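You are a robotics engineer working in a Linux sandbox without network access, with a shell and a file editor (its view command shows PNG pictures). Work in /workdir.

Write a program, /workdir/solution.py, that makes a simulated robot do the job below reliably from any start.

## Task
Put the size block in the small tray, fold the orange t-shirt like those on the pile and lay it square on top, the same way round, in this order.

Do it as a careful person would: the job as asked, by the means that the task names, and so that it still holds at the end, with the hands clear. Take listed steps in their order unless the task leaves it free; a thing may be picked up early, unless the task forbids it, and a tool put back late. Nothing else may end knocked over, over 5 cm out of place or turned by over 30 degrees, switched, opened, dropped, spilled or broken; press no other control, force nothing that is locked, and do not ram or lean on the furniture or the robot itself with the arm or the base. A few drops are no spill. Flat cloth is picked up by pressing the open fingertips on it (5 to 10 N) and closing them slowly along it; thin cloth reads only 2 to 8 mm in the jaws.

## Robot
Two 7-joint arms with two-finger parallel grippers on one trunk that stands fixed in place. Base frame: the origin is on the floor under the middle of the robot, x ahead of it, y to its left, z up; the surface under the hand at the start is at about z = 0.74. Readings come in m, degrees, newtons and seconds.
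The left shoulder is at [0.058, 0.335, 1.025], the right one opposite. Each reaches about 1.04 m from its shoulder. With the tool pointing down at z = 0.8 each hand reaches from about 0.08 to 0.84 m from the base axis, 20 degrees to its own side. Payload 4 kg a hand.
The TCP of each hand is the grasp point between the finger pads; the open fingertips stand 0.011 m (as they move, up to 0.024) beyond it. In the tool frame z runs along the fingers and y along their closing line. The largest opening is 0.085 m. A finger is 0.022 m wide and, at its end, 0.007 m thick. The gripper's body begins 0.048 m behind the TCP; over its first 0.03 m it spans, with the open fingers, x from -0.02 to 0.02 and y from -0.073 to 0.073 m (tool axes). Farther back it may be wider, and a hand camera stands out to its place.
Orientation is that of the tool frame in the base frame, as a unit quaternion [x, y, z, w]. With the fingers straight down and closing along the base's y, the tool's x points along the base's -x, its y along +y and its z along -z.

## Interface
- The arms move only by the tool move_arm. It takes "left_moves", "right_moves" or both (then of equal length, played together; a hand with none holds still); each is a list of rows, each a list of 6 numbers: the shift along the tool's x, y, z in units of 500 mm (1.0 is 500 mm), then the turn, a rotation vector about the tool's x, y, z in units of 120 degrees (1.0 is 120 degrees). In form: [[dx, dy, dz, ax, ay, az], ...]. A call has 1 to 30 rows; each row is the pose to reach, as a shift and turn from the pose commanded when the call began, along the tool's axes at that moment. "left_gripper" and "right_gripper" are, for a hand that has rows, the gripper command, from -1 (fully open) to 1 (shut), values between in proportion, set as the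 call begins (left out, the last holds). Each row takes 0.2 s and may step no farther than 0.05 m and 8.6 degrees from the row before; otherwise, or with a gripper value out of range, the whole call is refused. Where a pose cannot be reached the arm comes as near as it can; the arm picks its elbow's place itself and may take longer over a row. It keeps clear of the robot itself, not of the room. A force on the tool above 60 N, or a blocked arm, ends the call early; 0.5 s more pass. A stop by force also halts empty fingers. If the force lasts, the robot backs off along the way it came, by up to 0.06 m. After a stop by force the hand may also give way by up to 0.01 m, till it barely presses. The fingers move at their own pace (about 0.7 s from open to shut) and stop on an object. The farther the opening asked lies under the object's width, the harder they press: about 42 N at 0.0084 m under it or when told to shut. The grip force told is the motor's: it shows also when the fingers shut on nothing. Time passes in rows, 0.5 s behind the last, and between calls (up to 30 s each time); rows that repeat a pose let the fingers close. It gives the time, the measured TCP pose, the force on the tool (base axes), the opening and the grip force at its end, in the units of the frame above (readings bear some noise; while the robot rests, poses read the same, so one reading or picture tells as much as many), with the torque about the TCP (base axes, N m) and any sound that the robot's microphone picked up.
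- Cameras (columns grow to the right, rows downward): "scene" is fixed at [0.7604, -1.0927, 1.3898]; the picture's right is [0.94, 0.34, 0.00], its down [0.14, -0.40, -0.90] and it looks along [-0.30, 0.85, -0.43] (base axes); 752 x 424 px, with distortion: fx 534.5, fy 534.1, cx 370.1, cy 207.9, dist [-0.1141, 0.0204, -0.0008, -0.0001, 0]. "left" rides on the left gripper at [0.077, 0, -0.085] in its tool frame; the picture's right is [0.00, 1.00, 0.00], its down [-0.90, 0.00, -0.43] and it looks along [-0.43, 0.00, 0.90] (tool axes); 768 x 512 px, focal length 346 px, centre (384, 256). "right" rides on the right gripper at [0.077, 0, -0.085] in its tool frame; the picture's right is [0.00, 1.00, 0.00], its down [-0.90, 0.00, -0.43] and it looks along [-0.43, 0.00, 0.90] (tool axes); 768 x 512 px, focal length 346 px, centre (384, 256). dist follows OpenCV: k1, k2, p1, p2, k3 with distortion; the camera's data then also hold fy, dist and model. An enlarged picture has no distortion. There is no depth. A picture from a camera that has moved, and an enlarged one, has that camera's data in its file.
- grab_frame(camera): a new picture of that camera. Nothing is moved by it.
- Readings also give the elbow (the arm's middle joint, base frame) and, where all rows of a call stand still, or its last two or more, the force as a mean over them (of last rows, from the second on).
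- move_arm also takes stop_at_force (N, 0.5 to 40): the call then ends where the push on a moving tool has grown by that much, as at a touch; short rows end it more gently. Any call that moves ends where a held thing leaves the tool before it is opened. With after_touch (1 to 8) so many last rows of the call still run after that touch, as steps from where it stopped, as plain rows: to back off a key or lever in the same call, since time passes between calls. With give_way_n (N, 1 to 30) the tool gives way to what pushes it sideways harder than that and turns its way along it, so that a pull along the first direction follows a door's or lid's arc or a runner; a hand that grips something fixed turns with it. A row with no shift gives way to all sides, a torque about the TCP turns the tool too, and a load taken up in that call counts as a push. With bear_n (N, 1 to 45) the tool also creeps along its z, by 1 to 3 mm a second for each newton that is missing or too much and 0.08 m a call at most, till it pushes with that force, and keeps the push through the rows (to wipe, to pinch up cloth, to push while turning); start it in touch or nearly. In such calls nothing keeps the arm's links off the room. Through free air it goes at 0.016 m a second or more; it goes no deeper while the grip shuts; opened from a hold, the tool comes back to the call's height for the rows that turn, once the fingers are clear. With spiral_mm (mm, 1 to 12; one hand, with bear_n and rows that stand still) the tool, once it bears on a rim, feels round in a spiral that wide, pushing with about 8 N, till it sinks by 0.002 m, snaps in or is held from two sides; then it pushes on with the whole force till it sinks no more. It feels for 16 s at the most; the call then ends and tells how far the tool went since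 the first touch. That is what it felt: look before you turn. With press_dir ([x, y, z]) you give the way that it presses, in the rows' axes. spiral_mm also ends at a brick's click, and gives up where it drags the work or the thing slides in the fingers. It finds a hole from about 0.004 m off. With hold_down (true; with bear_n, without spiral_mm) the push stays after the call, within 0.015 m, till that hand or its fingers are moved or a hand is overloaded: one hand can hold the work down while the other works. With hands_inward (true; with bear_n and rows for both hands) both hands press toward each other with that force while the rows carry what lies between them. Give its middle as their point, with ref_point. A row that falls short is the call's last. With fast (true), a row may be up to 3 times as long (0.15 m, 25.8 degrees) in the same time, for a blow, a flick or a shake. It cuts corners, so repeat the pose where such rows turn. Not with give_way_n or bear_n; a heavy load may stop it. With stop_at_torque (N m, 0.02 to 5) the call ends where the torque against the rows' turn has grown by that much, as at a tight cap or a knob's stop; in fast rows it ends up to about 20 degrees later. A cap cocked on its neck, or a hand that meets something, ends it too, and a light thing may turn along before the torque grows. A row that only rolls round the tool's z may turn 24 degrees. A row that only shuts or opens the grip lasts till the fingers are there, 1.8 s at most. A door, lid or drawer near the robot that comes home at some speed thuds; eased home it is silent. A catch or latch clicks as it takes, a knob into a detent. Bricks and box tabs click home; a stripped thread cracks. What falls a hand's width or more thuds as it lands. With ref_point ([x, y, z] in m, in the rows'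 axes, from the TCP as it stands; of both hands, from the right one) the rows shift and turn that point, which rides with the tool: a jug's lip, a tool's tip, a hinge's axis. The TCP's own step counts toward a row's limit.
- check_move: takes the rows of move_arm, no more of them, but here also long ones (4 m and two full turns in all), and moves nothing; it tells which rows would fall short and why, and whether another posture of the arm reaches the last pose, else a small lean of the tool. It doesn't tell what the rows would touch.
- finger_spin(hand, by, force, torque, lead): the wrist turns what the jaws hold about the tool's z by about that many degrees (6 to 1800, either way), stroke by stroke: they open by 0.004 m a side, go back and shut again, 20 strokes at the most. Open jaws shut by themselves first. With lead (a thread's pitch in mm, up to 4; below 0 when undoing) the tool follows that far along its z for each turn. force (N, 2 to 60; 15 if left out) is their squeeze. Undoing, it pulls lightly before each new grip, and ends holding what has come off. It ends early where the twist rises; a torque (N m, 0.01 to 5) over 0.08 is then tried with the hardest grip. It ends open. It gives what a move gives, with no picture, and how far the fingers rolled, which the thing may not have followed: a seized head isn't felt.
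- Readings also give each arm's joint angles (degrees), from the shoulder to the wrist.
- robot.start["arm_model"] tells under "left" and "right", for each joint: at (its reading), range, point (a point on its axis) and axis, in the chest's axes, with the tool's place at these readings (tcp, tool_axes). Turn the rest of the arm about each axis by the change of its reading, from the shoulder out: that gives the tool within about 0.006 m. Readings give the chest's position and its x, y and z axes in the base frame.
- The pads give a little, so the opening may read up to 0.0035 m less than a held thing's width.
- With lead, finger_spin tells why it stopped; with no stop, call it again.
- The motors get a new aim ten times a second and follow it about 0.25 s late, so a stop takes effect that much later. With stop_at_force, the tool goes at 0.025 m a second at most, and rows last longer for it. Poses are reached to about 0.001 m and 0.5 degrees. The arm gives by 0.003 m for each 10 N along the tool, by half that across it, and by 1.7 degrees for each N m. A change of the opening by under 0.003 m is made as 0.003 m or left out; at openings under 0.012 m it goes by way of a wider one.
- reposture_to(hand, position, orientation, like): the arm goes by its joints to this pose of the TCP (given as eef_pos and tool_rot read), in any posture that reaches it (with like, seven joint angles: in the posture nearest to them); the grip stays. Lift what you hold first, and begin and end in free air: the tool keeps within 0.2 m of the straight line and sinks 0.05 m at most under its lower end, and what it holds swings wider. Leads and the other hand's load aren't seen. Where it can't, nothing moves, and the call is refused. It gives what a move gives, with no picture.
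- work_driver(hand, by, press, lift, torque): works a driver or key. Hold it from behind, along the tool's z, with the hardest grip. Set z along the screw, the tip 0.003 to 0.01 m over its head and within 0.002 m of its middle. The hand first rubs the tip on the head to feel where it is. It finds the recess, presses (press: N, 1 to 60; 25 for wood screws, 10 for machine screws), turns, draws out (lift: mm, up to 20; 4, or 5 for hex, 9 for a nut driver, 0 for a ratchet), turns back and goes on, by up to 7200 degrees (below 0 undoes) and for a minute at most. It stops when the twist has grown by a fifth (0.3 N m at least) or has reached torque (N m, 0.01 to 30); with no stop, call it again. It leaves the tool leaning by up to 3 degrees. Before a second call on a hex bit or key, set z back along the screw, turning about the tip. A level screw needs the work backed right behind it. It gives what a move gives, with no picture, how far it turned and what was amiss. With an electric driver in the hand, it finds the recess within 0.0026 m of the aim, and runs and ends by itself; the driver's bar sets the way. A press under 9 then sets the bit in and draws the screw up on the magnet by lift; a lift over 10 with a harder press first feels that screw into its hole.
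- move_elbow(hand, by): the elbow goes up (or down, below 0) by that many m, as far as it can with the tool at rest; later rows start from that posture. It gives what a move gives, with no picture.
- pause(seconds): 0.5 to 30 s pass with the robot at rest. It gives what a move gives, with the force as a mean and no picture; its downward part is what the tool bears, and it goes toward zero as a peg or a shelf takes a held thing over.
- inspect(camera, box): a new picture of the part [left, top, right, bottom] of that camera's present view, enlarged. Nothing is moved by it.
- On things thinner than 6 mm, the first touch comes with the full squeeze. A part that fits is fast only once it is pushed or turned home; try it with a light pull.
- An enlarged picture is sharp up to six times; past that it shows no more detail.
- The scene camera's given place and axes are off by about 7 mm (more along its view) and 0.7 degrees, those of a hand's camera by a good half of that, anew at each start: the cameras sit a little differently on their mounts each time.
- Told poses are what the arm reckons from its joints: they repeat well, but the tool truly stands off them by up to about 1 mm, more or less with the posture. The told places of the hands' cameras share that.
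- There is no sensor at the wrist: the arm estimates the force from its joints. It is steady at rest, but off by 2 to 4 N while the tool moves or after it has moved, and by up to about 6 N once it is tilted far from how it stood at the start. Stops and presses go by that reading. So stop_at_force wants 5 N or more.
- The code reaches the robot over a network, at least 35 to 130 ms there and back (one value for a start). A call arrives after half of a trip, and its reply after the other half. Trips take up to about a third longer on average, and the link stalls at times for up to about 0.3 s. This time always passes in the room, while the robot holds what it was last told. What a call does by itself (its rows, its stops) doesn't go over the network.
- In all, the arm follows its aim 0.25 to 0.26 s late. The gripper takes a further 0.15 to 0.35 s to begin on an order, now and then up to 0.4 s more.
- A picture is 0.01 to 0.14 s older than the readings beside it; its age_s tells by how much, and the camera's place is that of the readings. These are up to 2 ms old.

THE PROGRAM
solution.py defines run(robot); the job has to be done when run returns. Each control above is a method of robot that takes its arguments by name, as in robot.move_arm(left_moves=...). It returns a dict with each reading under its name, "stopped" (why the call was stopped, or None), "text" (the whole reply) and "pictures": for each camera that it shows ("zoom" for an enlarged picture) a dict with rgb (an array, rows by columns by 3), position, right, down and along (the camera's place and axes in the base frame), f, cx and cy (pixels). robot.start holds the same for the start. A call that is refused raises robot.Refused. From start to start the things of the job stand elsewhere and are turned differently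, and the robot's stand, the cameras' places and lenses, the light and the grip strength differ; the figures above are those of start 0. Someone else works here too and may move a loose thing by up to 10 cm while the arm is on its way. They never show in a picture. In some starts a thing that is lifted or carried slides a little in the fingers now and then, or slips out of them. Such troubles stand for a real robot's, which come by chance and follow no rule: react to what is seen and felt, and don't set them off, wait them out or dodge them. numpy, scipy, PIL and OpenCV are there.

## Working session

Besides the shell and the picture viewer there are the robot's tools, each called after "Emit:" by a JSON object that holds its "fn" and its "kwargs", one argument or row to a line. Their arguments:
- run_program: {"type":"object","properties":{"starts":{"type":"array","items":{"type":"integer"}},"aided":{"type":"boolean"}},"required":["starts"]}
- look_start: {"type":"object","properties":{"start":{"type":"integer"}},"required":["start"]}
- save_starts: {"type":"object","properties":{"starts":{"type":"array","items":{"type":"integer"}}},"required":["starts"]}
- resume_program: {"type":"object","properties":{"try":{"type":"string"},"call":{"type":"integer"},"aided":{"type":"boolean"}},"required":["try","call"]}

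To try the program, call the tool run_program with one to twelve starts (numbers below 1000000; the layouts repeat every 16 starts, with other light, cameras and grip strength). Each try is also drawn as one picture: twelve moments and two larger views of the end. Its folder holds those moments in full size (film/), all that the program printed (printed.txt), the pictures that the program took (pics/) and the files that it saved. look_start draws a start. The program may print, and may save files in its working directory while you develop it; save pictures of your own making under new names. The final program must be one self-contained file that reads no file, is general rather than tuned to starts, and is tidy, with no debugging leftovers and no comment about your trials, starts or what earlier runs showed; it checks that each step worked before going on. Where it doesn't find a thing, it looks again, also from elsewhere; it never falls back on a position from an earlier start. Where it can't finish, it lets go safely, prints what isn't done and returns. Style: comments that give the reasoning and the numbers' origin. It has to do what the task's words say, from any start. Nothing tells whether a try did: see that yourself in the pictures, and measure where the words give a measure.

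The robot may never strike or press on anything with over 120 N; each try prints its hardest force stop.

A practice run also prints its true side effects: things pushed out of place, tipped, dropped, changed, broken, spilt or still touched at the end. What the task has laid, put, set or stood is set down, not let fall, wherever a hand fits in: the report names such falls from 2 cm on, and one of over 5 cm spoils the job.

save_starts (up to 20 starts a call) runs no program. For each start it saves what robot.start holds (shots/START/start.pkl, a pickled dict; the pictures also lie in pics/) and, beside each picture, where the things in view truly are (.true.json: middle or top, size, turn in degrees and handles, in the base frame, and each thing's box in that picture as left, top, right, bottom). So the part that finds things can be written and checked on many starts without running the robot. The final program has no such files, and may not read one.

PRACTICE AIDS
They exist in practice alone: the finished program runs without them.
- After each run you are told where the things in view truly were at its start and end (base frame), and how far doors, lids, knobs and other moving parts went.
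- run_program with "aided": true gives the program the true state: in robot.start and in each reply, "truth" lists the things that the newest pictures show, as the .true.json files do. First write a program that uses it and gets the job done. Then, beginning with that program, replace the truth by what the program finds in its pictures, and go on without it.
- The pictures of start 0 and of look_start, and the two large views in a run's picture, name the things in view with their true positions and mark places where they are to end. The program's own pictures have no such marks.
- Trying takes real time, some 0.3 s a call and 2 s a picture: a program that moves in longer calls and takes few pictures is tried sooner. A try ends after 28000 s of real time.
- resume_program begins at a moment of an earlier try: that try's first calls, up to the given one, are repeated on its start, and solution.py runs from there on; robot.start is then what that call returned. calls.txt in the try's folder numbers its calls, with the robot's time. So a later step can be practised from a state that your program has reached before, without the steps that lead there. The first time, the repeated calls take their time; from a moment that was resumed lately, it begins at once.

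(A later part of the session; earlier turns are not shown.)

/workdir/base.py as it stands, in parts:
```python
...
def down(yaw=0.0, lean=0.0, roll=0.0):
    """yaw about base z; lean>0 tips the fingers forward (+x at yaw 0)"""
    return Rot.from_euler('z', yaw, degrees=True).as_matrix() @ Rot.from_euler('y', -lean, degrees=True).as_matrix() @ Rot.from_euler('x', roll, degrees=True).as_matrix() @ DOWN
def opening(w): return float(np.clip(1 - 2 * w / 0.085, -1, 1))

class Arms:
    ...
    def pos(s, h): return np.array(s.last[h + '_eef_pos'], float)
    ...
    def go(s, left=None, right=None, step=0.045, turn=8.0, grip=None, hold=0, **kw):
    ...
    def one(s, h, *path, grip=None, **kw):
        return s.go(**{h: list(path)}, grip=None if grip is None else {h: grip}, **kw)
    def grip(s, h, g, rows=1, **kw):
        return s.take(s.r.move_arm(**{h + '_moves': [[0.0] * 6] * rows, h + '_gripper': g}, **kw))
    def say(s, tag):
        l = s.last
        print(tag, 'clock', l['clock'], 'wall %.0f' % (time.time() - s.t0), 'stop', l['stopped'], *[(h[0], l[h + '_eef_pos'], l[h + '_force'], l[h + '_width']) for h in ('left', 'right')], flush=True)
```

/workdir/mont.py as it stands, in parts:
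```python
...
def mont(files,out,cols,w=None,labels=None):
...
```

```bash
cd /workdir; cut -c1-600 runs/003_start0/printed.txt; cat runs/003_start0/calls.txt; ls -R runs/003_start0
```

```text
{'size block': {'name': 'size block', 'centre': [0.549, -0.363, 0.811], 'size': [0.05, 0.04, 0.018], 'yaw': -60.0, 'tilt': 0, 'foot_top_z': [0.802, 0.82]}, 'tee dish': {'name': 'tee dish', 'top': [0.448, 0.259, 0.744], 'size': [0.104, 0.084], 'yaw': -38.0}, 'orange t-shirt': {'name': 'orange t-shirt', 'centre': [0.632, -0.028, 0.773], 'corners': [[0.571, -0.11, 0.776], [0.711, -0.133, 0.752], [0.729, 0.049, 0.742], [0.542, 0.044, 0.749]], 'top_z': 0.831, 'own_corners': [[0.619, -0.078, 0.775], [0.604, -0.059, 0.741], [0.629, 0.012, 0.741], [0.687, -0.135, 0.751]], 'lies_open': 0.17, 'neck': [0
above clock 3.0 wall 3 stop None ('l', [0.6327, -0.0163, 0.931], [-0.3, 0.3, -0.7], 0.0851) ('r', [0.4501, -0.4493, 1.0991], [2.6, 1.2, 0.8], 0.0851)
clock: 3.0
left_eef_pos: [0.6327, -0.0163, 0.931]
left_tool_rot: [-0.001, 1.0, -0.001, 0.001]
left_force: [-0.3, 0.3, -0.7]
left_moment: [-0.07, 0.0, 0.02]
left_width: 0.0851
left_gripper_force: 0.1
left_joint angles: [21.1, 62.0, -42.9, 33.5, 37.0, 91.8, 136.7]
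left_elbow: [0.4072, 0.203, 1.2262]
right_eef_pos: [0.4501, -0.4493, 1.0991]
right_tool_rot: [-0.001, 1.0, 0.0, 0.0]
right_force: [2.6, 1.2, 0.8]
right_moment: [-0.25, 0.45, 0.08]
right_width: 0.0851
right_gripper_force: 0.1
right_joint angles: [-59.9, 24.7, -66.6, 80.3, 22.5, 89.4, 175.2]
right_elbow: [0.138, -0.4821, 1.41]
left joints allow a turn about the tool's z of: [40.0, -330.0]
right joints allow a turn about the tool's z of: [360.0, -30.0]
chest position: [0.0, -0.0, 1.0249]
chest axes: [[1.0, 0.0, 0.0], [0.0, 1.0, 0.0], [0.0, 0.0, 1.0]]
dict_keys(['stopped', 'text', 'clock', 'left_eef_pos', 'left_tool_rot', 'left_force', 'left_moment', 'left_width', 'left_gripper_force', 'left_joint angles', 'left_elbow', 'right_eef_pos', 'right_tool_rot', 'right_force', 'right_moment', 'right_width', 'right_gripper_force', 'right_joint angles', 'right_elbow', "left joints allow a turn about the tool's z of", "right joints allow a turn about the tool's z of", 'chest position', 'chest axes', 'truth', 'pictures']) dict_keys([])
down clock 4.4 wall 10 stop None ('l', [0.6318, -0.0276, 0.7915], [0.7, -0.6, 3.3], 0.0504) ('r', [0.45, -0.4493, 1.0993], [1.5, 0.5, 0.2], 0.0851)
shut clock 7.5 wall 48 stop None ('l', [0.6322, -0.0287, 0.7914], [1.3, -0.4, 3.4], 0.0088) ('r', [0.45, -0.4493, 1.0993], [1.3, 0.1, 0.1], 0.0851)
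clock: 7.5
left_eef_pos: [0.6322, -0.0287, 0.7914]
left_tool_rot: [0.0, 1.0, 0.003, 0.002]
left_force: [1.3, -0.4, 3.4]
left_mean force: [0.74, -0.62, 3.29]
left_moment: [-0.01, 0.28, 0.15]
left_width: 0.0088
left_gripper_force: 27.7
left_joint angles: [20.3, 69.5, -39.9, 44.3, 38.7, 75.6, 132.1]
left_elbow: [0.431, 0.2, 1.1761]
right_eef_pos: [0.45, -0.4493, 1.0993]
right_tool_rot: [-0.001, 1.0, 0.0, 0.0]
right_force: [1.3, 0.1, 0.1]
right_mean force: [1.25, 0.24, 0.17]
right_moment: [-0.09, 0.3, 0.06]
right_width: 0.0851
right_gripper_force: 0.0
right_joint angles: [-59.9, 24.7, -66.6, 80.3, 22.5, 89.4, 175.2]
right_elbow: [0.1369, -0.4822, 1.41]
left joints allow a turn about the tool's z of: [50.0, -330.0]
chest position: [-0.0001, -0.0, 1.0249]
chest axes: [[1.0, 0.0, 0.0001], [0.0, 1.0, 0.0], [-0.0001, 0.0, 1.0]]
up clock 10.7 wall 81 stop None ('l', [0.5825, -0.0104, 1.0978], [-1.0, -0.1, 0.0], 0.0083) ('r', [0.4501, -0.4494, 1.0992], [1.3, 0.2, 0.0], 0.0851)
taken [{'name': 'size block', 'centre': [0.549, -0.363, 0.811], 'size': [0.05, 0.04, 0.018], 'yaw': -60.0, 'tilt': 0, 'foot_top_z': [0.802, 0.82]}, {'name': 'tee dish', 'top': [0.448, 0.259, 0.744], 'size': [0.104, 0.084], 'yaw': -38.0}, {'name': 'orange t-shirt', 'centre': [0.59, -0.01, 0.943], 'corners': [[0.485, 0.009, 0.828], [0.521, -0.068, 0.982], [0.684, -0.023, 0.77], [0.646, 0.027, 0.783]], 'top_z': 1.1, 'own_corners': [[0.572, -0.025, 1.026], [0.559, -0.071, 0.846], [0.616, 0.012, 0.741], [0.642, -0.053, 0.958]], 'lies_open': 0.1, 'neck': [0.646, -0.03, 0.872]}, {'name': 'folded oran
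pic clock 10.7 wall 83 stop None ('l', [0.5825, -0.0104, 1.0978], [-1.0, -0.1, 0.0], 0.0083) ('r', [0.4501, -0.4494, 1.0992], [1.3, 0.2, 0.0], 0.0851)
taken [{'name': 'size block', 'centre': [0.549, -0.363, 0.811], 'size': [0.05, 0.04, 0.018], 'yaw': -60.0, 'tilt': 0, 'foot_top_z': [0.802, 0.82]}, {'name': 'tee dish', 'top': [0.448, 0.259, 0.744], 'size': [0.104, 0.084], 'yaw': -38.0}, {'name': 'orange t-shirt', 'centre': [0.59, -0.01, 0.943], 'corners': [[0.49, 0.02, 0.825], [0.521, -0.068, 0.982], [0.684, -0.023, 0.77], [0.646, 0.028, 0.783]], 'top_z': 1.1, 'own_corners': [[0.572, -0.026, 1.026], [0.559, -0.071, 0.846], [0.616, 0.012, 0.741], [0.642, -0.053, 0.958]], 'lies_open': 0.1, 'neck': [0.646, -0.029, 0.872]}, {'name': 'folded orang
pic clock 10.7 wall 85 stop None ('l', [0.5825, -0.0104, 1.0978], [-1.0, -0.1, 0.0], 0.0083) ('r', [0.4501, -0.4494, 1.0992], [1.3, 0.2, 0.0], 0.0851)
taken [{'name': 'size block', 'centre': [0.549, -0.363, 0.811], 'size': [0.05, 0.04, 0.018], 'yaw': -60.0, 'tilt': 0, 'foot_top_z': [0.802, 0.82]}, {'name': 'tee dish', 'top': [0.448, 0.259, 0.744], 'size': [0.104, 0.084], 'yaw': -38.0}, {'name': 'orange t-shirt', 'centre': [0.59, -0.01, 0.943], 'corners': [[0.49, 0.02, 0.825], [0.521, -0.068, 0.982], [0.684, -0.023, 0.77], [0.646, 0.028, 0.783]], 'top_z': 1.1, 'own_corners': [[0.572, -0.025, 1.026], [0.559, -0.07, 0.845], [0.616, 0.012, 0.741], [0.642, -0.052, 0.958]], 'lies_open': 0.1, 'neck': [0.646, -0.029, 0.872]}, {'name': 'folded orange
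pic clock 10.7 wall 87 stop None ('l', [0.5825, -0.0104, 1.0978], [-1.0, -0.1, 0.0], 0.0083) ('r', [0.4501, -0.4494, 1.0992], [1.3, 0.2, 0.0], 0.0851)
1 3.0 s move_arm
2 4.4 s move_arm
3 7.5 s move_arm
4 10.7 s move_arm
5 10.8 s grab_frame
6 10.9 s grab_frame
7 11.0 s grab_frame
runs/003_start0:
calls.txt
film
film.png
pics
printed.txt
solution.py

runs/003_start0/film:
00_0s.png
01_0s.png
02_7s.png
03_7s.png
04_7s.png
05_7s.png
06_11s.png
07_11s.png
08_11s.png
09_11s.png
10_11s.png
11_11s.png

runs/003_start0/pics:
000_left.json
000_left.png
000_right.json
000_right.png
000_scene.json
000_scene.png
006_scene.json
006_scene.png
007_right.json
007_right.png
008_left.json
008_left.png
```

View /workdir/runs/003_start0/film.png

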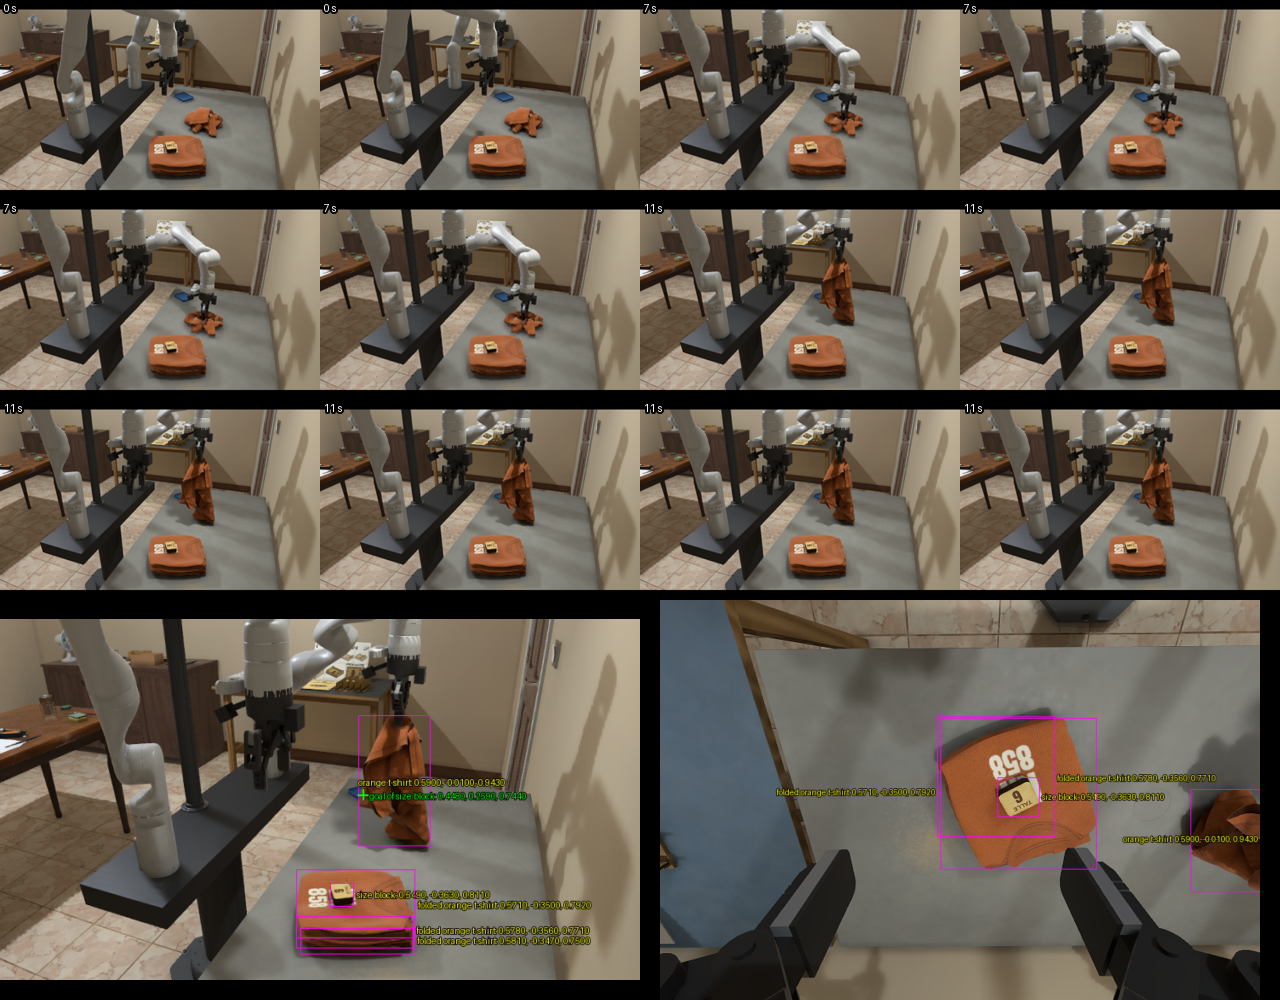

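```bash
cd /workdir; cat > geo.py <<'E'
import numpy as np, cv2, json, pickle
def loadpic(fn):
    d=json.load(open(fn[:-4]+'.json'))
    d={k:(np.array(v) if isinstance(v,list) else v) for k,v in d.items()}
    d['rgb']=cv2.imread(fn)[:,:,::-1].copy(); return d
def project(pic,P):
    P=np.asarray(P,float); d=P-pic['position']
    z=d@pic['along']; x=d@pic['right']/z; y=d@pic['down']/z
    if 'dist' in pic and pic['dist'] is not None:
        k1,k2,p1,p2,k3=pic['dist']; r2=x*x+y*y; g=1+k1*r2+k2*r2*r2+k3*r2**3
        x,y=x*g+2*p1*x*y+p2*(r2+2*x*x), y*g+p1*(r2+2*y*y)+2*p2*x*y
    return np.stack([pic['cx']+pic['f']*x,pic['cy']+pic.get('fy',pic['f'])*y],-1),z
def ortho(pic,z=0.742,xr=(0.1,1.1),yr=(-0.9,0.7),res=0.002):
    xs=np.arange(xr[1],xr[0],-res); ys=np.arange(yr[1],yr[0],-res)
    X,Y=np.meshgrid(xs,ys,indexing='ij'); uv,d=project(pic,np.stack([X,Y,np.full_like(X,z)],-1))
    uv[d<0.02]=-10
    return cv2.remap(pic['rgb'],uv[...,0].astype('f4'),uv[...,1].astype('f4'),cv2.INTER_LINEAR)
E
python3 -c "
from geo import *; from mont import mont
ims=[]
for i in range(16):
    d=pickle.load(open(f'shots/{i}/start.pkl','rb'))['pictures']
    s=ortho(d['scene'],res=0.0032);l=ortho(d['left'],res=0.0032);r=ortho(d['right'],res=0.0032)
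    o=s.copy(); W=o.shape[1]; mid=int(0.75/0.0032)
    m=(l.max(2)>60); m[:,mid:]=False; o[m]=l[m]
    m=(r.max(2)>60); m[:,:mid]=False; o[m]=r[m]
    for x in np.arange(0.2,1.1,0.1): cv2.line(o,(0,int((1.1-x)/0.0032)),(W,int((1.1-x)/0.0032)),(0,255,0) if abs(x-0.5)<.01 else (90,90,90),1)
    for y in np.arange(-0.8,0.7,0.1): cv2.line(o,(int((0.7-y)/0.0032),0),(int((0.7-y)/0.0032),999),(0,255,0) if abs(y)<.01 else (90,90,90),1)
    ims.append(o[:,:,::-1])
mont(ims,'v/o.jpg',4)
"
cat > ik.py <<'E'
import numpy as np,pickle
from scipy.spatial.transform import Rotation as Rot
M=pickle.load(open('/workdir/shots/0/start.pkl','rb'))['arm_model']
CH=np.array([0,0,1.0249])
def fk(h,q):
    m=M[h]; R=np.eye(3); t=np.zeros(3); pts=[];ax=[]
    for i in range(7):
        p=R@np.array(m['point'][i])+t; a=R@np.array(m['axis'][i]); a/=np.linalg.norm(a)
        pts.append(p+CH);ax.append(a)
        D=Rot.from_rotvec(a*np.radians(q[i]-m['at'][i])).as_matrix()
        R=D@R; t=D@(t-p)+p
    return R@np.array(m['tcp'])+t+CH, R@np.array(m['tool_axes']).T, np.array(pts), np.array(ax)
def ik(h,q,p,R,n=60):
    q=np.array(q,float); lim=np.array(M[h]['range'])
    for it in range(n):
        P,Q,pts,ax=fk(h,q)
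        e=np.r_[p-P,0.3*Rot.from_matrix(R@Q.T).as_rotvec()]
        if np.linalg.norm(e)<3e-4: break
        J=np.vstack([np.cross(ax,P-pts).T,0.3*ax.T])
        w=np.ones(7)
        for k in range(3):
            Jw=J*w; dq=np.degrees(w*(Jw.T@np.linalg.solve(Jw@Jw.T+1e-4*np.eye(6),e)))
            bad=((q+dq>lim[:,1])|(q+dq<lim[:,0]))&(w>0)
            if not bad.any(): break
            w[bad]=0
        dq*=min(1,10/np.abs(dq).max()); q=np.clip(q+dq,lim[:,0],lim[:,1])
    return q,np.linalg.norm(e)
def follow(h,q,path,verbose=True):
    for p,R in path:
        P,Q,_,_=fk(h,q); rv=Rot.from_matrix(Q.T@R).as_rotvec(); p=np.array(p,float); worst=0
        for s in np.linspace(0,1,21)[1:]:
            q,e=ik(h,q,P+(p-P)*s,Q@Rot.from_rotvec(rv*s).as_matrix()); worst=max(worst,e)
        if verbose: print(h,np.round(p,2),np.round(q),'err %.3f worst %.3f'%(e,worst),'elbow',np.round(fk(h,q)[2][3],2))
    return q
E
python3 -c "
from ik import *; from base import down
for h in M:
    p=np.array(M[h]['point']); print(np.linalg.norm(np.diff(p,axis=0),axis=1), np.linalg.norm(p[3]-p[1]), np.linalg.norm(p[5]-p[3]), np.linalg.norm(p[5]-M[h]['tcp']))
follow('left',M['left']['at'],[((0.6,0,0.79),down(0)),((0.55,0.05,1.45),down(0,70)),((0.55,0.05,1.45),down(-30,80))])
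follow('right',M['right']['at'],[((0.45,-0.3,1.0),down(0,45)),((0.45,-0.25,0.95),down(45,80)),((0.55,0.05,0.9),down(45,80)),((0.55,0.05,0.9),down(70,80)),((0.55,0.05,0.9),down(90,80))])
follow('right',M['right']['at'],[((0.45,-0.3,1.0),down(-90,0)),((0.45,-0.25,0.95),down(-120,-80)),((0.55,0.05,0.9),down(-120,-80)),((0.55,0.05,0.9),down(-90,-80))])
"
```

```text
[0.12851121 0.21054543 0.21042742 0.20860343 0.10592667 0.16740027] 0.4208247141031524 0.3144998728139647 0.3095003231016084
[0.12851385 0.21052589 0.21043809 0.2085265  0.10596065 0.16740015] 0.4208034220393176 0.31445718309493265 0.3095000646203487
left [0.6  0.   0.79] [ 15.  64. -41.  59.  39.  68. 127.] err 0.000 worst 0.000 elbow [0.43 0.24 1.21]
left [0.55 0.05 1.45] [ 24.  10. -41.  61.  66.  73. 121.] err 0.000 worst 0.000 elbow [0.12 0.31 1.44]
left [0.55 0.05 1.45] [ 46.  -7.  14.  86.   7.  21. 175.] err 0.000 worst 0.000 elbow [0.03 0.37 1.44]
right [ 0.45 -0.3   1.  ] [-32.  -7. -36. 141.  -1.  -0. 175.] err 0.000 worst 0.000 elbow [ 0.01 -0.31  1.44]
right [ 0.45 -0.25  0.95] [-173.  -49. -116.  145.   86. -116.  164.] err 0.062 worst 0.062 elbow [ 0.38 -0.28  1.3 ]
right [0.55 0.05 0.9 ] [-124.  -63. -139.  129.   14.  -92.  146.] err 0.000 worst 0.010 elbow [ 0.25 -0.01  1.21]
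right [0.55 0.05 0.9 ] [-136.  -68. -131.  114.   44. -109.  144.] err 0.000 worst 0.000 elbow [ 0.33 -0.05  1.18]
right [0.55 0.05 0.9 ] [-144.  -72. -128.   94.   59. -117.  141.] err 0.000 worst 0.000 elbow [ 0.38 -0.08  1.15]
right [ 0.45 -0.3   1.  ] [-19.  17. -29.  98.   9.  67.  77.] err 0.000 worst 0.000 elbow [ 0.17 -0.37  1.43]
right [ 0.45 -0.25  0.95] [-71.  59. -47. 133. -74.  41. 172.] err 0.000 worst 0.000 elbow [ 0.17 -0.67  1.24]
right [0.55 0.05 0.9 ] [ -24.  122. -104.  121.  -28.  -45.  145.] err 0.000 worst 0.000 elbow [ 0.38 -0.49  0.81]
right [0.55 0.05 0.9 ] [-21.  76. -54.  94. -55.  36. 141.] err 0.000 worst 0.000 elbow [ 0.44 -0.49  1.13]/workdir/ik.py:26: RuntimeWarning: divide by zero encountered in scalar divide
  dq*=min(1,10/np.abs(dq).max()); q=np.clip(q+dq,lim[:,0],lim[:,1])
```

View /workdir/v/o.jpg

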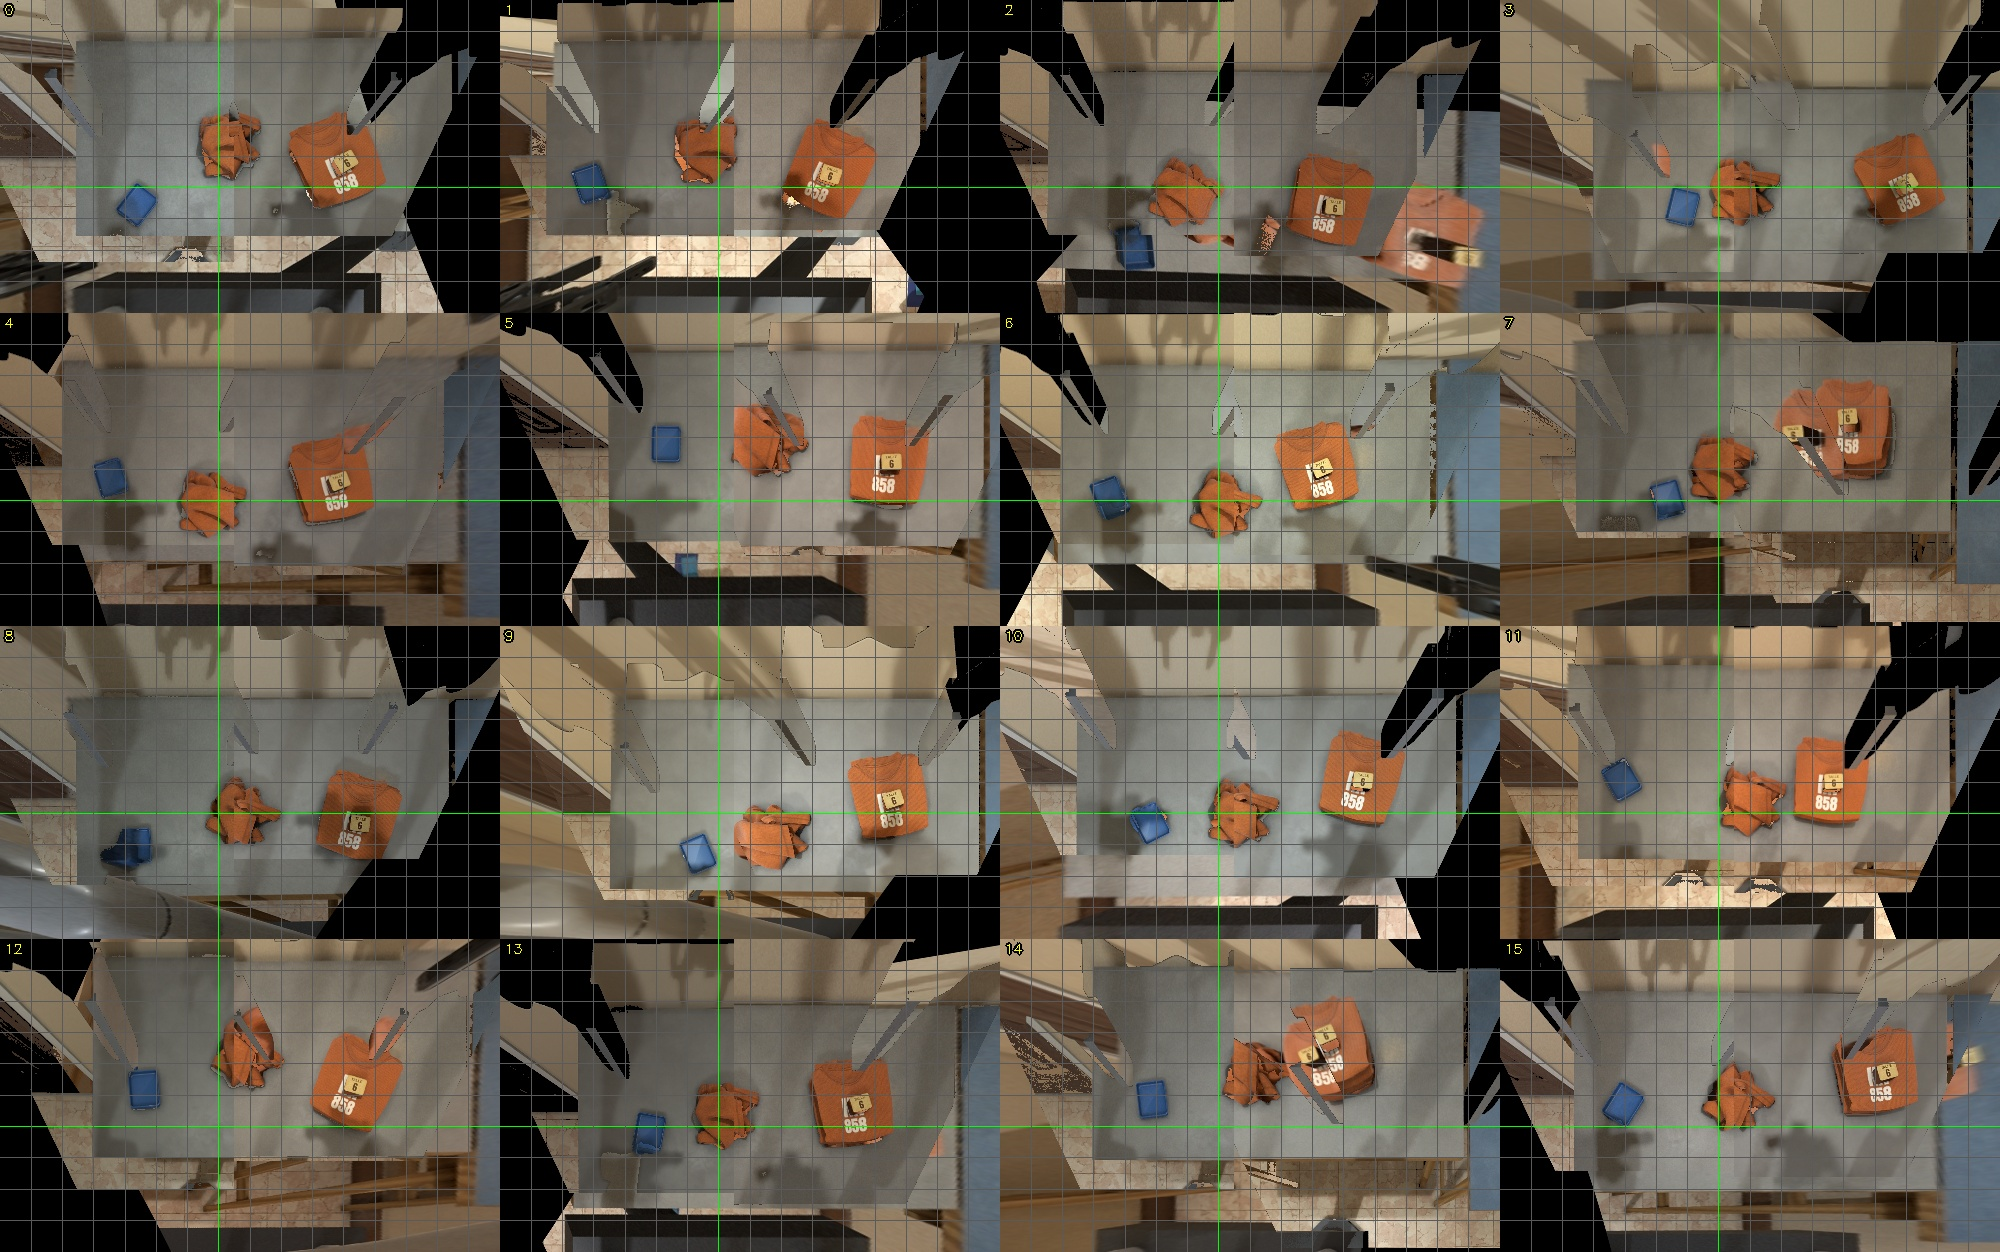

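```bash
cd /workdir; cat base.py > solution.py; cat >> solution.py <<'E'
SIDE={'left':1,'right':-1}
def side(h,lean=80): return down(90*SIDE[h],-lean)
def shirt(rep): 
    for t in rep['truth']:
        if t['name']=='orange t-shirt': return t
def run(robot):
    A = Arms(robot)
    def look(*cams):
        t=None
        for cam in cams:
            rep = robot.grab_frame(camera=cam); t=shirt(rep) or t
        print('   ',t); return t
    c = np.array(shirt(robot.start)['centre'])
    A.go(left=[((c[0], c[1]+0.05, 0.98), down(90))], right=[((0.5,-0.3,1.05),down(-90))]); A.say('above')
    robot.grab_frame(camera='left');robot.grab_frame(camera='right')
    robot.inspect(camera='left',box=[234,100,534,300])
    robot.inspect(camera='right',box=[234,100,534,300])
    A.go(left=[((c[0], c[1], 0.87), down(90))], right=[((0.5,-0.25,1.0),side('right'))],grip={'left':opening(0.04)}); A.say('above')
    A.one('left', ((c[0], c[1], 0.80), None)); A.say('down')
    A.grip('left', 1.0, rows=4); A.say('shut')
    A.one('left', ((0.55, 0.0, 1.42), side('left')),step=0.1,turn=16,fast=True,hold=3); A.say('up'); print(A.last['text'])
    top,low='left','right'
    for k in range(2):
        t=look('scene',low)
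        C=np.array(t['own_corners']); p=C[C[:,2].argmin()]
        dz=max(0,0.90-p[2])
        s=SIDE[low]
        g=p+[0,-s*0.01,dz+0.02]
        A.go(**{low:[(g+[0,s*0.14,0.02],side(low))],top:[(A.pos(top)+[0,0,dz],None)]},grip={low:-1}); A.say('pre')
        t=look(low); robot.inspect(camera=low,box=[184,100,584,400])
        C=np.array(t['own_corners']); p=C[C[:,2].argmin()]; g=p+[0,-s*0.005,0.02]
        A.one(low,(g,side(low))); look(low)
        A.grip(low,1.0,rows=4); A.say('shut'); look(low)
        if k==1: break
        # bring both to the same height, then let go
        A.go(**{low:[((0.55,s*0.05,1.2),None)],top:[((0.55,-s*0.1,1.15),None)]},step=0.1,fast=True); A.say('mid')
        A.go(**{low:[((0.55,s*0.05,1.2),None)]*3+[((0.55,0,1.5),None)],top:[((0.55,-s*0.1,1.15),None)]*3+[((0.5,-s*0.25,1.0),None)]},grip={top:-1},step=0.1,fast=True,hold=3); A.say('swap')
        top,low=low,top
    L=np.linalg.norm(A.pos(top)-A.pos(low)); print('L',L)
    A.go(left=[((0.55,L/2,1.2),None)],right=[((0.55,-L/2,1.2),None)],hold=3); A.say('diag')
    look('scene','left','right')
E
```

```text
(no output)
```

Emit:
{"fn": "run_program", "kwargs": {
  "starts": [1,2,4,6],
  "aided": true
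}}

```text
start 1: the program ran to its end; ended at 39 s after 33 calls; force stops 0; side effects: tee is still touched; picture: runs/004_start1/film.png
truly, at the start (base frame, m): size block middle [0.522, -0.317, 0.811], turned -107.0 degrees; tee dish top [0.512, 0.411, 0.744], turned 18.0 degrees; orange t-shirt middle [0.617, 0.048, 0.773], its own corners (two of the hem, then the upper outer ends) [[0.606, -0.002, 0.775], [0.59, 0.017, 0.741], [0.611, 0.088, 0.741], [0.677, -0.056, 0.751]], the middle of its top edge [0.679, 0.062, 0.742], 17% lying open; folded orange t-shirt middle [0.547, -0.325, 0.792], turned -115.0 degrees; folded orange t-shirt middle [0.546, -0.331, 0.771], turned -114.0 degrees; folded orange t-shirt middle [0.554, -0.325, 0.75], turned -117.0 degrees; small tray middle [0.512, 0.411, 0.748], turned 18.0 degrees
truly, at the end (base frame, m): size block middle [0.522, -0.317, 0.811], turned -107.0 degrees; tee dish top [0.512, 0.411, 0.744], turned 18.0 degrees; orange t-shirt middle [0.559, -0.015, 1.116], its own corners (two of the hem, then the upper outer ends) [[0.551, 0.235, 1.181], [0.539, 0.036, 1.02], [0.552, -0.237, 1.18], [0.566, 0.101, 0.889]], the middle of its top edge [0.57, -0.16, 1.001], 15% lying open; folded orange t-shirt middle [0.547, -0.325, 0.792], turned -115.0 degrees; folded orange t-shirt middle [0.546, -0.331, 0.771], turned -114.0 degrees
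clock 21.1 wall 318 stop None ('l', [0.551, 0.0995, 1.1511], [-1.5, -1.1, -1.7], 0.0074) ('r', [0.5506, -0.0514, 1.1994], [4.1, 1.9, -1.0], 0.0027)
swap clock 25.0 wall 353 stop None ('l', [0.4996, 0.2502, 0.9998], [0.1, -1.1, -2.8], 0.085) ('r', [0.5498, -0.0, 1.5008], [3.7, -1.1, -1.2], 0.0027)
    {'name': 'orange t-shirt', 'centre': [0.547, 0.025, 1.275], 'corners': [[0.506, 0.088, 1.168], [0.508, -0.052, 1.188], [0.624, -0.025, 1.361], [0.574, 0.114, 1.075]], 'top_z': 1.529, 'own_corners': [[0.527, 0.022, 1.008], [0.503, -0.042, 1.188], [0.552, -0.001, 1.481], [0.573, 0.08, 1.065]], 'lies_open': 0.1, 'neck': [0.595, -0.035, 1.316]}
pre clock 27.1 wall 370 stop None ('l', [0.5272, 0.1533, 1.0475], [0.4, -2.4, -0.9], 0.085) ('r', [0.5495, 0.0004, 1.5009], [3.9, -0.6, -0.8], 0.0027)
    {'name': 'orange t-shirt', 'centre': [0.544, 0.023, 1.275], 'corners': [[0.506, 0.1, 1.11], [0.514, -0.058, 1.189], [0.627, -0.022, 1.361], [0.561, 0.115, 1.079]], 'top_z': 1.529, 'own_corners': [[0.516, 0.014, 1.008], [0.507, -0.049, 1.189], [0.551, -0.001, 1.481], [0.566, 0.077, 1.064]], 'lies_open': 0.1, 'neck': [0.599, -0.033, 1.316]}
    {'name': 'orange t-shirt', 'centre': [0.545, 0.02, 1.274], 'corners': [[0.466, -0.01, 1.095], [0.517, -0.057, 1.188], [0.628, -0.023, 1.362], [0.56, 0.1, 1.068]], 'top_z': 1.529, 'own_corners': [[0.525, 0.013, 1.008], [0.51, -0.048, 1.188], [0.551, -0.001, 1.481], [0.564, 0.07, 1.064]], 'lies_open': 0.09, 'neck': [0.601, -0.034, 1.316]}
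shut clock 35.6 wall 423 stop None ('l', [0.5154, 0.0075, 1.0279], [0.2, -0.3, -3.0], 0.0031) ('r', [0.5496, 0.0003, 1.5008], [3.8, -0.8, -0.8], 0.0027)
    {'name': 'orange t-shirt', 'centre': [0.543, 0.02, 1.275], 'corners': [[0.487, 0.065, 1.156], [0.52, -0.06, 1.189], [0.629, -0.021, 1.362], [0.561, 0.098, 1.068]], 'top_z': 1.529, 'own_corners': [[0.516, 0.006, 1.009], [0.512, -0.053, 1.189], [0.551, -0.001, 1.481], [0.561, 0.069, 1.064]], 'lies_open': 0.09, 'neck': [0.601, -0.034, 1.316]}
L 0.4741897194161846
diag clock 38.8 wall 447 stop None ('l', [0.5505, 0.237, 1.2002], [-0.6, -3.6, -2.8], 0.0035) ('r', [0.5503, -0.2361, 1.1996], [4.2, 2.0, -0.6], 0.0027)
    {'name': 'orange t-shirt', 'centre': [0.559, -0.014, 1.116], 'corners': [[0.549, 0.256, 1.202], [0.547, -0.269, 1.192], [0.553, -0.264, 1.197], [0.553, 0.258, 1.21]], 'top_z': 1.235, 'own_corners': [[0.551, 0.235, 1.181], [0.54, 0.036, 1.02], [0.552, -0.237, 1.18], [0.566, 0.101, 0.889]], 'lies_open': 0.14, 'neck': [0.57, -0.16, 1.001]}

start 2: the program ran to its end; ended at 33 s after 33 calls; force stops 0; side effects: tee is still touched; picture: runs/004_start2/film.png
truly, at the start (base frame, m): size block middle [0.434, -0.326, 0.811], turned -96.0 degrees; tee dish top [0.333, 0.297, 0.744], turned 6.0 degrees; orange t-shirt middle [0.477, 0.123, 0.773], its own corners (two of the hem, then the upper outer ends) [[0.442, 0.085, 0.775], [0.438, 0.109, 0.741], [0.493, 0.16, 0.741], [0.476, 0.003, 0.751]], the middle of its top edge [0.537, 0.103, 0.742], 18% lying open; small tray middle [0.333, 0.297, 0.748], turned 6.0 degrees; folded orange t-shirt middle [0.46, -0.329, 0.792], turned -104.0 degrees; folded orange t-shirt middle [0.46, -0.344, 0.771], turned -103.0 degrees;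 folded orange t-shirt middle [0.467, -0.337, 0.75], turned -105.0 degrees
truly, at the end (base frame, m): size block middle [0.434, -0.326, 0.811], turned -96.0 degrees; tee dish top [0.333, 0.297, 0.744], turned 6.0 degrees; orange t-shirt middle [0.547, 0.007, 1.11], its own corners (two of the hem, then the upper outer ends) [[0.549, 0.266, 1.181], [0.562, 0.051, 1.01], [0.547, -0.244, 1.174], [0.536, 0.146, 0.893]], the middle of its top edge [0.546, -0.125, 0.982], 17% lying open; folded orange t-shirt middle [0.46, -0.329, 0.792], turned -104.0 degrees; folded orange t-shirt middle [0.46, -0.344, 0.771], turned -103.0 degrees
]}
mid clock 20.0 wall 259 stop None ('l', [0.5506, 0.0968, 1.1491], [0.3, -2.4, -0.8], 0.0053) ('r', [0.5502, -0.0504, 1.198], [0.8, -0.1, 0.7], 0.0024)
swap clock 24.0 wall 306 stop None ('l', [0.5, 0.2515, 1.0003], [0.1, -1.0, -0.2], 0.0851) ('r', [0.5492, 0.0005, 1.5012], [0.0, -1.4, 1.6], 0.0024)
    {'name': 'orange t-shirt', 'centre': [0.556, 0.025, 1.252], 'corners': [[0.535, -0.046, 1.248], [0.618, -0.037, 1.182], [0.629, 0.068, 1.003], [0.526, 0.091, 1.079]], 'top_z': 1.522, 'own_corners': [[0.622, 0.064, 0.995], [0.619, -0.026, 1.181], [0.546, 0.003, 1.476], [0.504, 0.033, 1.028]], 'lies_open': 0.09, 'neck': [0.563, -0.05, 1.281]}
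pre clock 25.6 wall 321 stop None ('l', [0.622, 0.1932, 1.0355], [2.6, -1.8, -0.6], 0.0851) ('r', [0.5491, 0.0004, 1.5013], [-0.7, -2.1, 2.1], 0.0024)
    {'name': 'orange t-shirt', 'centre': [0.552, 0.03, 1.252], 'corners': [[0.541, -0.052, 1.234], [0.613, -0.033, 1.18], [0.617, 0.076, 1.002], [0.517, 0.102, 1.082]], 'top_z': 1.522, 'own_corners': [[0.609, 0.073, 0.995], [0.613, -0.022, 1.179], [0.546, 0.003, 1.476], [0.497, 0.044, 1.029]], 'lies_open': 0.09, 'neck': [0.56, -0.046, 1.28]}
    {'name': 'orange t-shirt', 'centre': [0.553, 0.027, 1.251], 'corners': [[0.542, -0.054, 1.235], [0.614, -0.035, 1.181], [0.618, 0.07, 1.002], [0.512, 0.088, 1.071]], 'top_z': 1.522, 'own_corners': [[0.61, 0.066, 0.994], [0.616, -0.024, 1.18], [0.546, 0.003, 1.476], [0.501, 0.041, 1.029]], 'lies_open': 0.09, 'neck': [0.56, -0.048, 1.28]}
shut clock 29.4 wall 351 stop None ('l', [0.6097, 0.0679, 1.0157], [1.8, -1.8, -0.7], 0.0024) ('r', [0.5492, 0.0004, 1.5012], [0.9, -1.0, 0.4], 0.0024)
    {'name': 'orange t-shirt', 'centre': [0.556, 0.03, 1.252], 'corners': [[0.497, 0.059, 1.024], [0.553, -0.063, 1.239], [0.616, -0.03, 1.18], [0.614, 0.1, 1.037]], 'top_z': 1.522, 'own_corners': [[0.609, 0.087, 0.997], [0.616, -0.019, 1.179], [0.546, 0.003, 1.476], [0.503, 0.043, 1.028]], 'lies_open': 0.09, 'neck': [0.562, -0.047, 1.28]}
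L 0.49388941069838704
diag clock 32.6 wall 376 stop None ('l', [0.5496, 0.2472, 1.1993], [0.9, -3.5, -0.6], 0.0024) ('r', [0.5507, -0.2465, 1.1996], [2.6, -0.6, 1.7], 0.0024)
    {'name': 'orange t-shirt', 'centre': [0.547, 0.007, 1.11], 'corners': [[0.53, 0.26, 1.213], [0.55, -0.264, 1.212], [0.553, -0.263, 1.213], [0.548, 0.275, 1.208]], 'top_z': 1.232, 'own_corners': [[0.549, 0.266, 1.181], [0.563, 0.051, 1.01], [0.547, -0.244, 1.174], [0.536, 0.145, 0.893]], 'lies_open': 0.17, 'neck': [0.546, -0.125, 0.982]}

start 4: the program ran to its end; ended at 35 s after 33 calls; force stops 0; side effects: tee is still touched; picture: runs/004_start4/film.png
truly, at the start (base frame, m): size block middle [0.534, -0.341, 0.811], turned -69.0 degrees; tee dish top [0.57, 0.349, 0.744], turned 17.0 degrees; orange t-shirt middle [0.488, 0.038, 0.773], its own corners (two of the hem, then the upper outer ends) [[0.464, -0.008, 0.775], [0.453, 0.015, 0.741], [0.493, 0.078, 0.741], [0.518, -0.079, 0.751]], the middle of its top edge [0.551, 0.034, 0.742], 17% lying open; small tray middle [0.57, 0.349, 0.748], turned 17.0 degrees; folded orange t-shirt middle [0.558, -0.332, 0.792], turned -77.0 degrees; folded orange t-shirt middle [0.564, -0.332, 0.771], turned -76.0 degrees; folded orange t-shirt middle [0.569, -0.325, 0.75], turned -79.0 degrees
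truly, at the end (base frame, m): size block middle [0.534, -0.341, 0.811], turned -69.0 degrees; tee dish top [0.57, 0.349, 0.744], turned 17.0 degrees; orange t-shirt middle [0.546, 0.009, 1.148], its own corners (two of the hem, then the upper outer ends) [[0.548, 0.239, 1.178], [0.55, 0.032, 0.988], [0.551, -0.222, 1.177], [0.531, 0.185, 1.034]], the middle of its top edge [0.514, -0.093, 1.067], 19% lying open; folded orange t-shirt middle [0.558, -0.332, 0.792], turned -77.0 degrees; folded orange t-shirt middle [0.564, -0.332, 0.771], turned -76.0 degrees
213]}
mid clock 22.9 wall 328 stop None ('l', [0.5501, 0.0988, 1.1504], [-0.7, 3.4, -4.4], 0.0076) ('r', [0.5498, -0.0505, 1.2001], [-2.5, 0.1, 1.6], 0.006)
swap clock 26.7 wall 360 stop None ('l', [0.5003, 0.2509, 0.9995], [0.0, 2.4, -2.7], 0.0852) ('r', [0.55, 0.0, 1.4998], [-4.2, -0.6, 1.2], 0.006)
    {'name': 'orange t-shirt', 'centre': [0.524, 0.01, 1.263], 'corners': [[0.438, 0.001, 1.224], [0.565, -0.049, 1.103], [0.59, 0.073, 1.084], [0.567, 0.079, 1.109]], 'top_z': 1.528, 'own_corners': [[0.499, 0.016, 0.997], [0.588, 0.001, 1.174], [0.552, 0.019, 1.477], [0.489, -0.004, 1.06]], 'lies_open': 0.08, 'neck': [0.473, 0.026, 1.329]}
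pre clock 28.2 wall 372 stop None ('l', [0.4985, 0.1464, 1.0373], [-0.1, 4.7, -3.8], 0.0852) ('r', [0.5502, -0.0003, 1.4997], [-4.8, 0.2, -0.4], 0.006)
    {'name': 'orange t-shirt', 'centre': [0.524, 0.0, 1.263], 'corners': [[0.44, -0.02, 1.224], [0.569, -0.061, 1.105], [0.58, 0.064, 1.106], [0.556, 0.07, 1.106]], 'top_z': 1.528, 'own_corners': [[0.498, -0.006, 0.997], [0.589, -0.002, 1.174], [0.552, 0.019, 1.477], [0.493, -0.026, 1.061]], 'lies_open': 0.08, 'neck': [0.474, 0.015, 1.326]}
    {'name': 'orange t-shirt', 'centre': [0.525, -0.001, 1.262], 'corners': [[0.443, -0.018, 1.242], [0.5, -0.056, 1.11], [0.584, -0.047, 1.112], [0.566, 0.075, 1.086]], 'top_z': 1.528, 'own_corners': [[0.502, -0.014, 0.997], [0.593, 0.01, 1.175], [0.552, 0.019, 1.477], [0.499, -0.032, 1.061]], 'lies_open': 0.08, 'neck': [0.475, 0.013, 1.325]}
shut clock 32.1 wall 395 stop None ('l', [0.4979, -0.0111, 1.0182], [0.0, 4.3, -3.4], 0.0024) ('r', [0.5502, -0.0001, 1.4996], [-3.8, 0.8, 0.2], 0.006)
    {'name': 'orange t-shirt', 'centre': [0.52, 0.0, 1.263], 'corners': [[0.44, -0.025, 1.243], [0.499, -0.056, 1.111], [0.58, -0.039, 1.11], [0.552, 0.079, 1.086]], 'top_z': 1.528, 'own_corners': [[0.497, -0.014, 0.996], [0.585, 0.016, 1.174], [0.552, 0.019, 1.477], [0.494, -0.032, 1.062]], 'lies_open': 0.08, 'neck': [0.472, 0.009, 1.326]}
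L 0.48435756420231535
diag clock 35.2 wall 426 stop None ('l', [0.5483, 0.2422, 1.1998], [-0.9, 2.3, -3.5], 0.0024) ('r', [0.5499, -0.2418, 1.1995], [-3.6, 1.9, 1.2], 0.006)
    {'name': 'orange t-shirt', 'centre': [0.546, 0.009, 1.148], 'corners': [[0.532, -0.254, 1.214], [0.552, -0.257, 1.21], [0.569, 0.25, 1.21], [0.55, 0.265, 1.203]], 'top_z': 1.239, 'own_corners': [[0.548, 0.239, 1.178], [0.549, 0.032, 0.988], [0.551, -0.222, 1.177], [0.531, 0.185, 1.034]], 'lies_open': 0.19, 'neck': [0.514, -0.093, 1.067]}

start 6: the program ran to its end; ended at 35 s after 33 calls; force stops 0; side effects: tee is still touched; picture: runs/004_start6/film.png
truly, at the start (base frame, m): size block middle [0.57, -0.316, 0.811], turned -66.0 degrees; tee dish top [0.505, 0.349, 0.744], turned 20.0 degrees; orange t-shirt middle [0.481, -0.01, 0.773], its own corners (two of the hem, then the upper outer ends) [[0.447, -0.049, 0.775], [0.442, -0.025, 0.741], [0.495, 0.028, 0.741], [0.483, -0.13, 0.751]], the middle of its top edge [0.541, -0.028, 0.742], 18% lying open; folded orange t-shirt middle [0.594, -0.306, 0.792], turned -74.0 degrees; small tray middle [0.505, 0.349, 0.748], turned 20.0 degrees; folded orange t-shirt middle [0.6, -0.307, 0.771], turned -73.0 degrees; folded orange t-shirt middle [0.604, -0.299, 0.75], turned -76.0 degrees
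truly, at the end (base frame, m): size block middle [0.57, -0.316, 0.811], turned -66.0 degrees; tee dish top [0.505, 0.349, 0.744], turned 20.0 degrees; orange t-shirt middle [0.533, 0.012, 1.145], its own corners (two of the hem, then the upper outer ends) [[0.551, 0.224, 1.183], [0.531, 0.036, 0.998], [0.547, -0.254, 1.173], [0.529, 0.213, 1.093]], the middle of its top edge [0.584, -0.008, 1.135], 21% lying open; folded orange t-shirt middle [0.594, -0.306, 0.792], turned -74.0 degrees; folded orange t-shirt middle [0.6, -0.307, 0.771], turned -73.0 degrees
.0 wall 305 stop None ('l', [0.5495, 0.0996, 1.1503], [-0.5, 0.6, -1.2], 0.0043) ('r', [0.5511, -0.0507, 1.1992], [3.7, 1.5, -1.4], 0.0023)
swap clock 24.8 wall 343 stop None ('l', [0.5001, 0.2501, 0.9999], [-1.6, 0.9, -3.2], 0.0853) ('r', [0.5504, -0.0003, 1.5007], [3.5, 0.7, -1.8], 0.0023)
    {'name': 'orange t-shirt', 'centre': [0.533, 0.012, 1.249], 'corners': [[0.455, 0.014, 1.162], [0.54, -0.077, 0.992], [0.623, 0.059, 1.238], [0.597, 0.084, 1.338]], 'top_z': 1.521, 'own_corners': [[0.537, -0.067, 0.987], [0.46, 0.061, 1.174], [0.549, -0.006, 1.474], [0.558, 0.03, 1.033]], 'lies_open': 0.1, 'neck': [0.61, 0.061, 1.289]}
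pre clock 26.7 wall 359 stop None ('l', [0.538, 0.0634, 1.027], [-1.0, 0.3, -1.8], 0.0853) ('r', [0.5506, -0.0003, 1.5004], [2.4, 0.1, -2.5], 0.0023)
    {'name': 'orange t-shirt', 'centre': [0.534, 0.018, 1.248], 'corners': [[0.453, 0.052, 1.173], [0.469, -0.025, 1.156], [0.617, 0.021, 1.186], [0.595, 0.089, 1.339]], 'top_z': 1.521, 'own_corners': [[0.534, -0.045, 0.985], [0.451, 0.041, 1.172], [0.549, -0.006, 1.473], [0.559, 0.046, 1.033]], 'lies_open': 0.09, 'neck': [0.608, 0.067, 1.289]}
    {'name': 'orange t-shirt', 'centre': [0.534, 0.005, 1.249], 'corners': [[0.459, 0.048, 1.171], [0.527, -0.09, 0.995], [0.604, 0.003, 1.128], [0.586, 0.092, 1.335]], 'top_z': 1.521, 'own_corners': [[0.528, -0.081, 0.99], [0.459, 0.048, 1.171], [0.549, -0.006, 1.473], [0.554, 0.003, 1.033]], 'lies_open': 0.1, 'neck': [0.592, 0.075, 1.288]}
shut clock 31.3 wall 390 stop None ('l', [0.5339, -0.0504, 1.0054], [-1.9, 1.2, -2.2], 0.0035) ('r', [0.5506, -0.0004, 1.5004], [3.2, 0.2, -1.8], 0.0023)
    {'name': 'orange t-shirt', 'centre': [0.534, 0.008, 1.248], 'corners': [[0.456, 0.049, 1.171], [0.534, -0.087, 1.018], [0.616, 0.047, 1.204], [0.577, 0.099, 1.339]], 'top_z': 1.521, 'own_corners': [[0.535, -0.076, 0.988], [0.462, 0.058, 1.172], [0.549, -0.006, 1.473], [0.553, 0.003, 1.035]], 'lies_open': 0.09, 'neck': [0.593, 0.08, 1.289]}
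L 0.49779904580061207
diag clock 34.5 wall 420 stop None ('l', [0.5499, 0.2501, 1.1994], [-2.2, -1.3, -1.6], 0.0035) ('r', [0.5487, -0.2482, 1.2002], [2.8, 1.0, -1.3], 0.0023)
    {'name': 'orange t-shirt', 'centre': [0.533, 0.012, 1.145], 'corners': [[0.539, 0.245, 1.211], [0.547, -0.273, 1.204], [0.549, -0.275, 1.206], [0.551, 0.251, 1.204]], 'top_z': 1.227, 'own_corners': [[0.551, 0.224, 1.183], [0.529, 0.036, 0.998], [0.547, -0.254, 1.173], [0.526, 0.213, 1.094]], 'lies_open': 0.22, 'neck': [0.584, -0.008, 1.134]}
```

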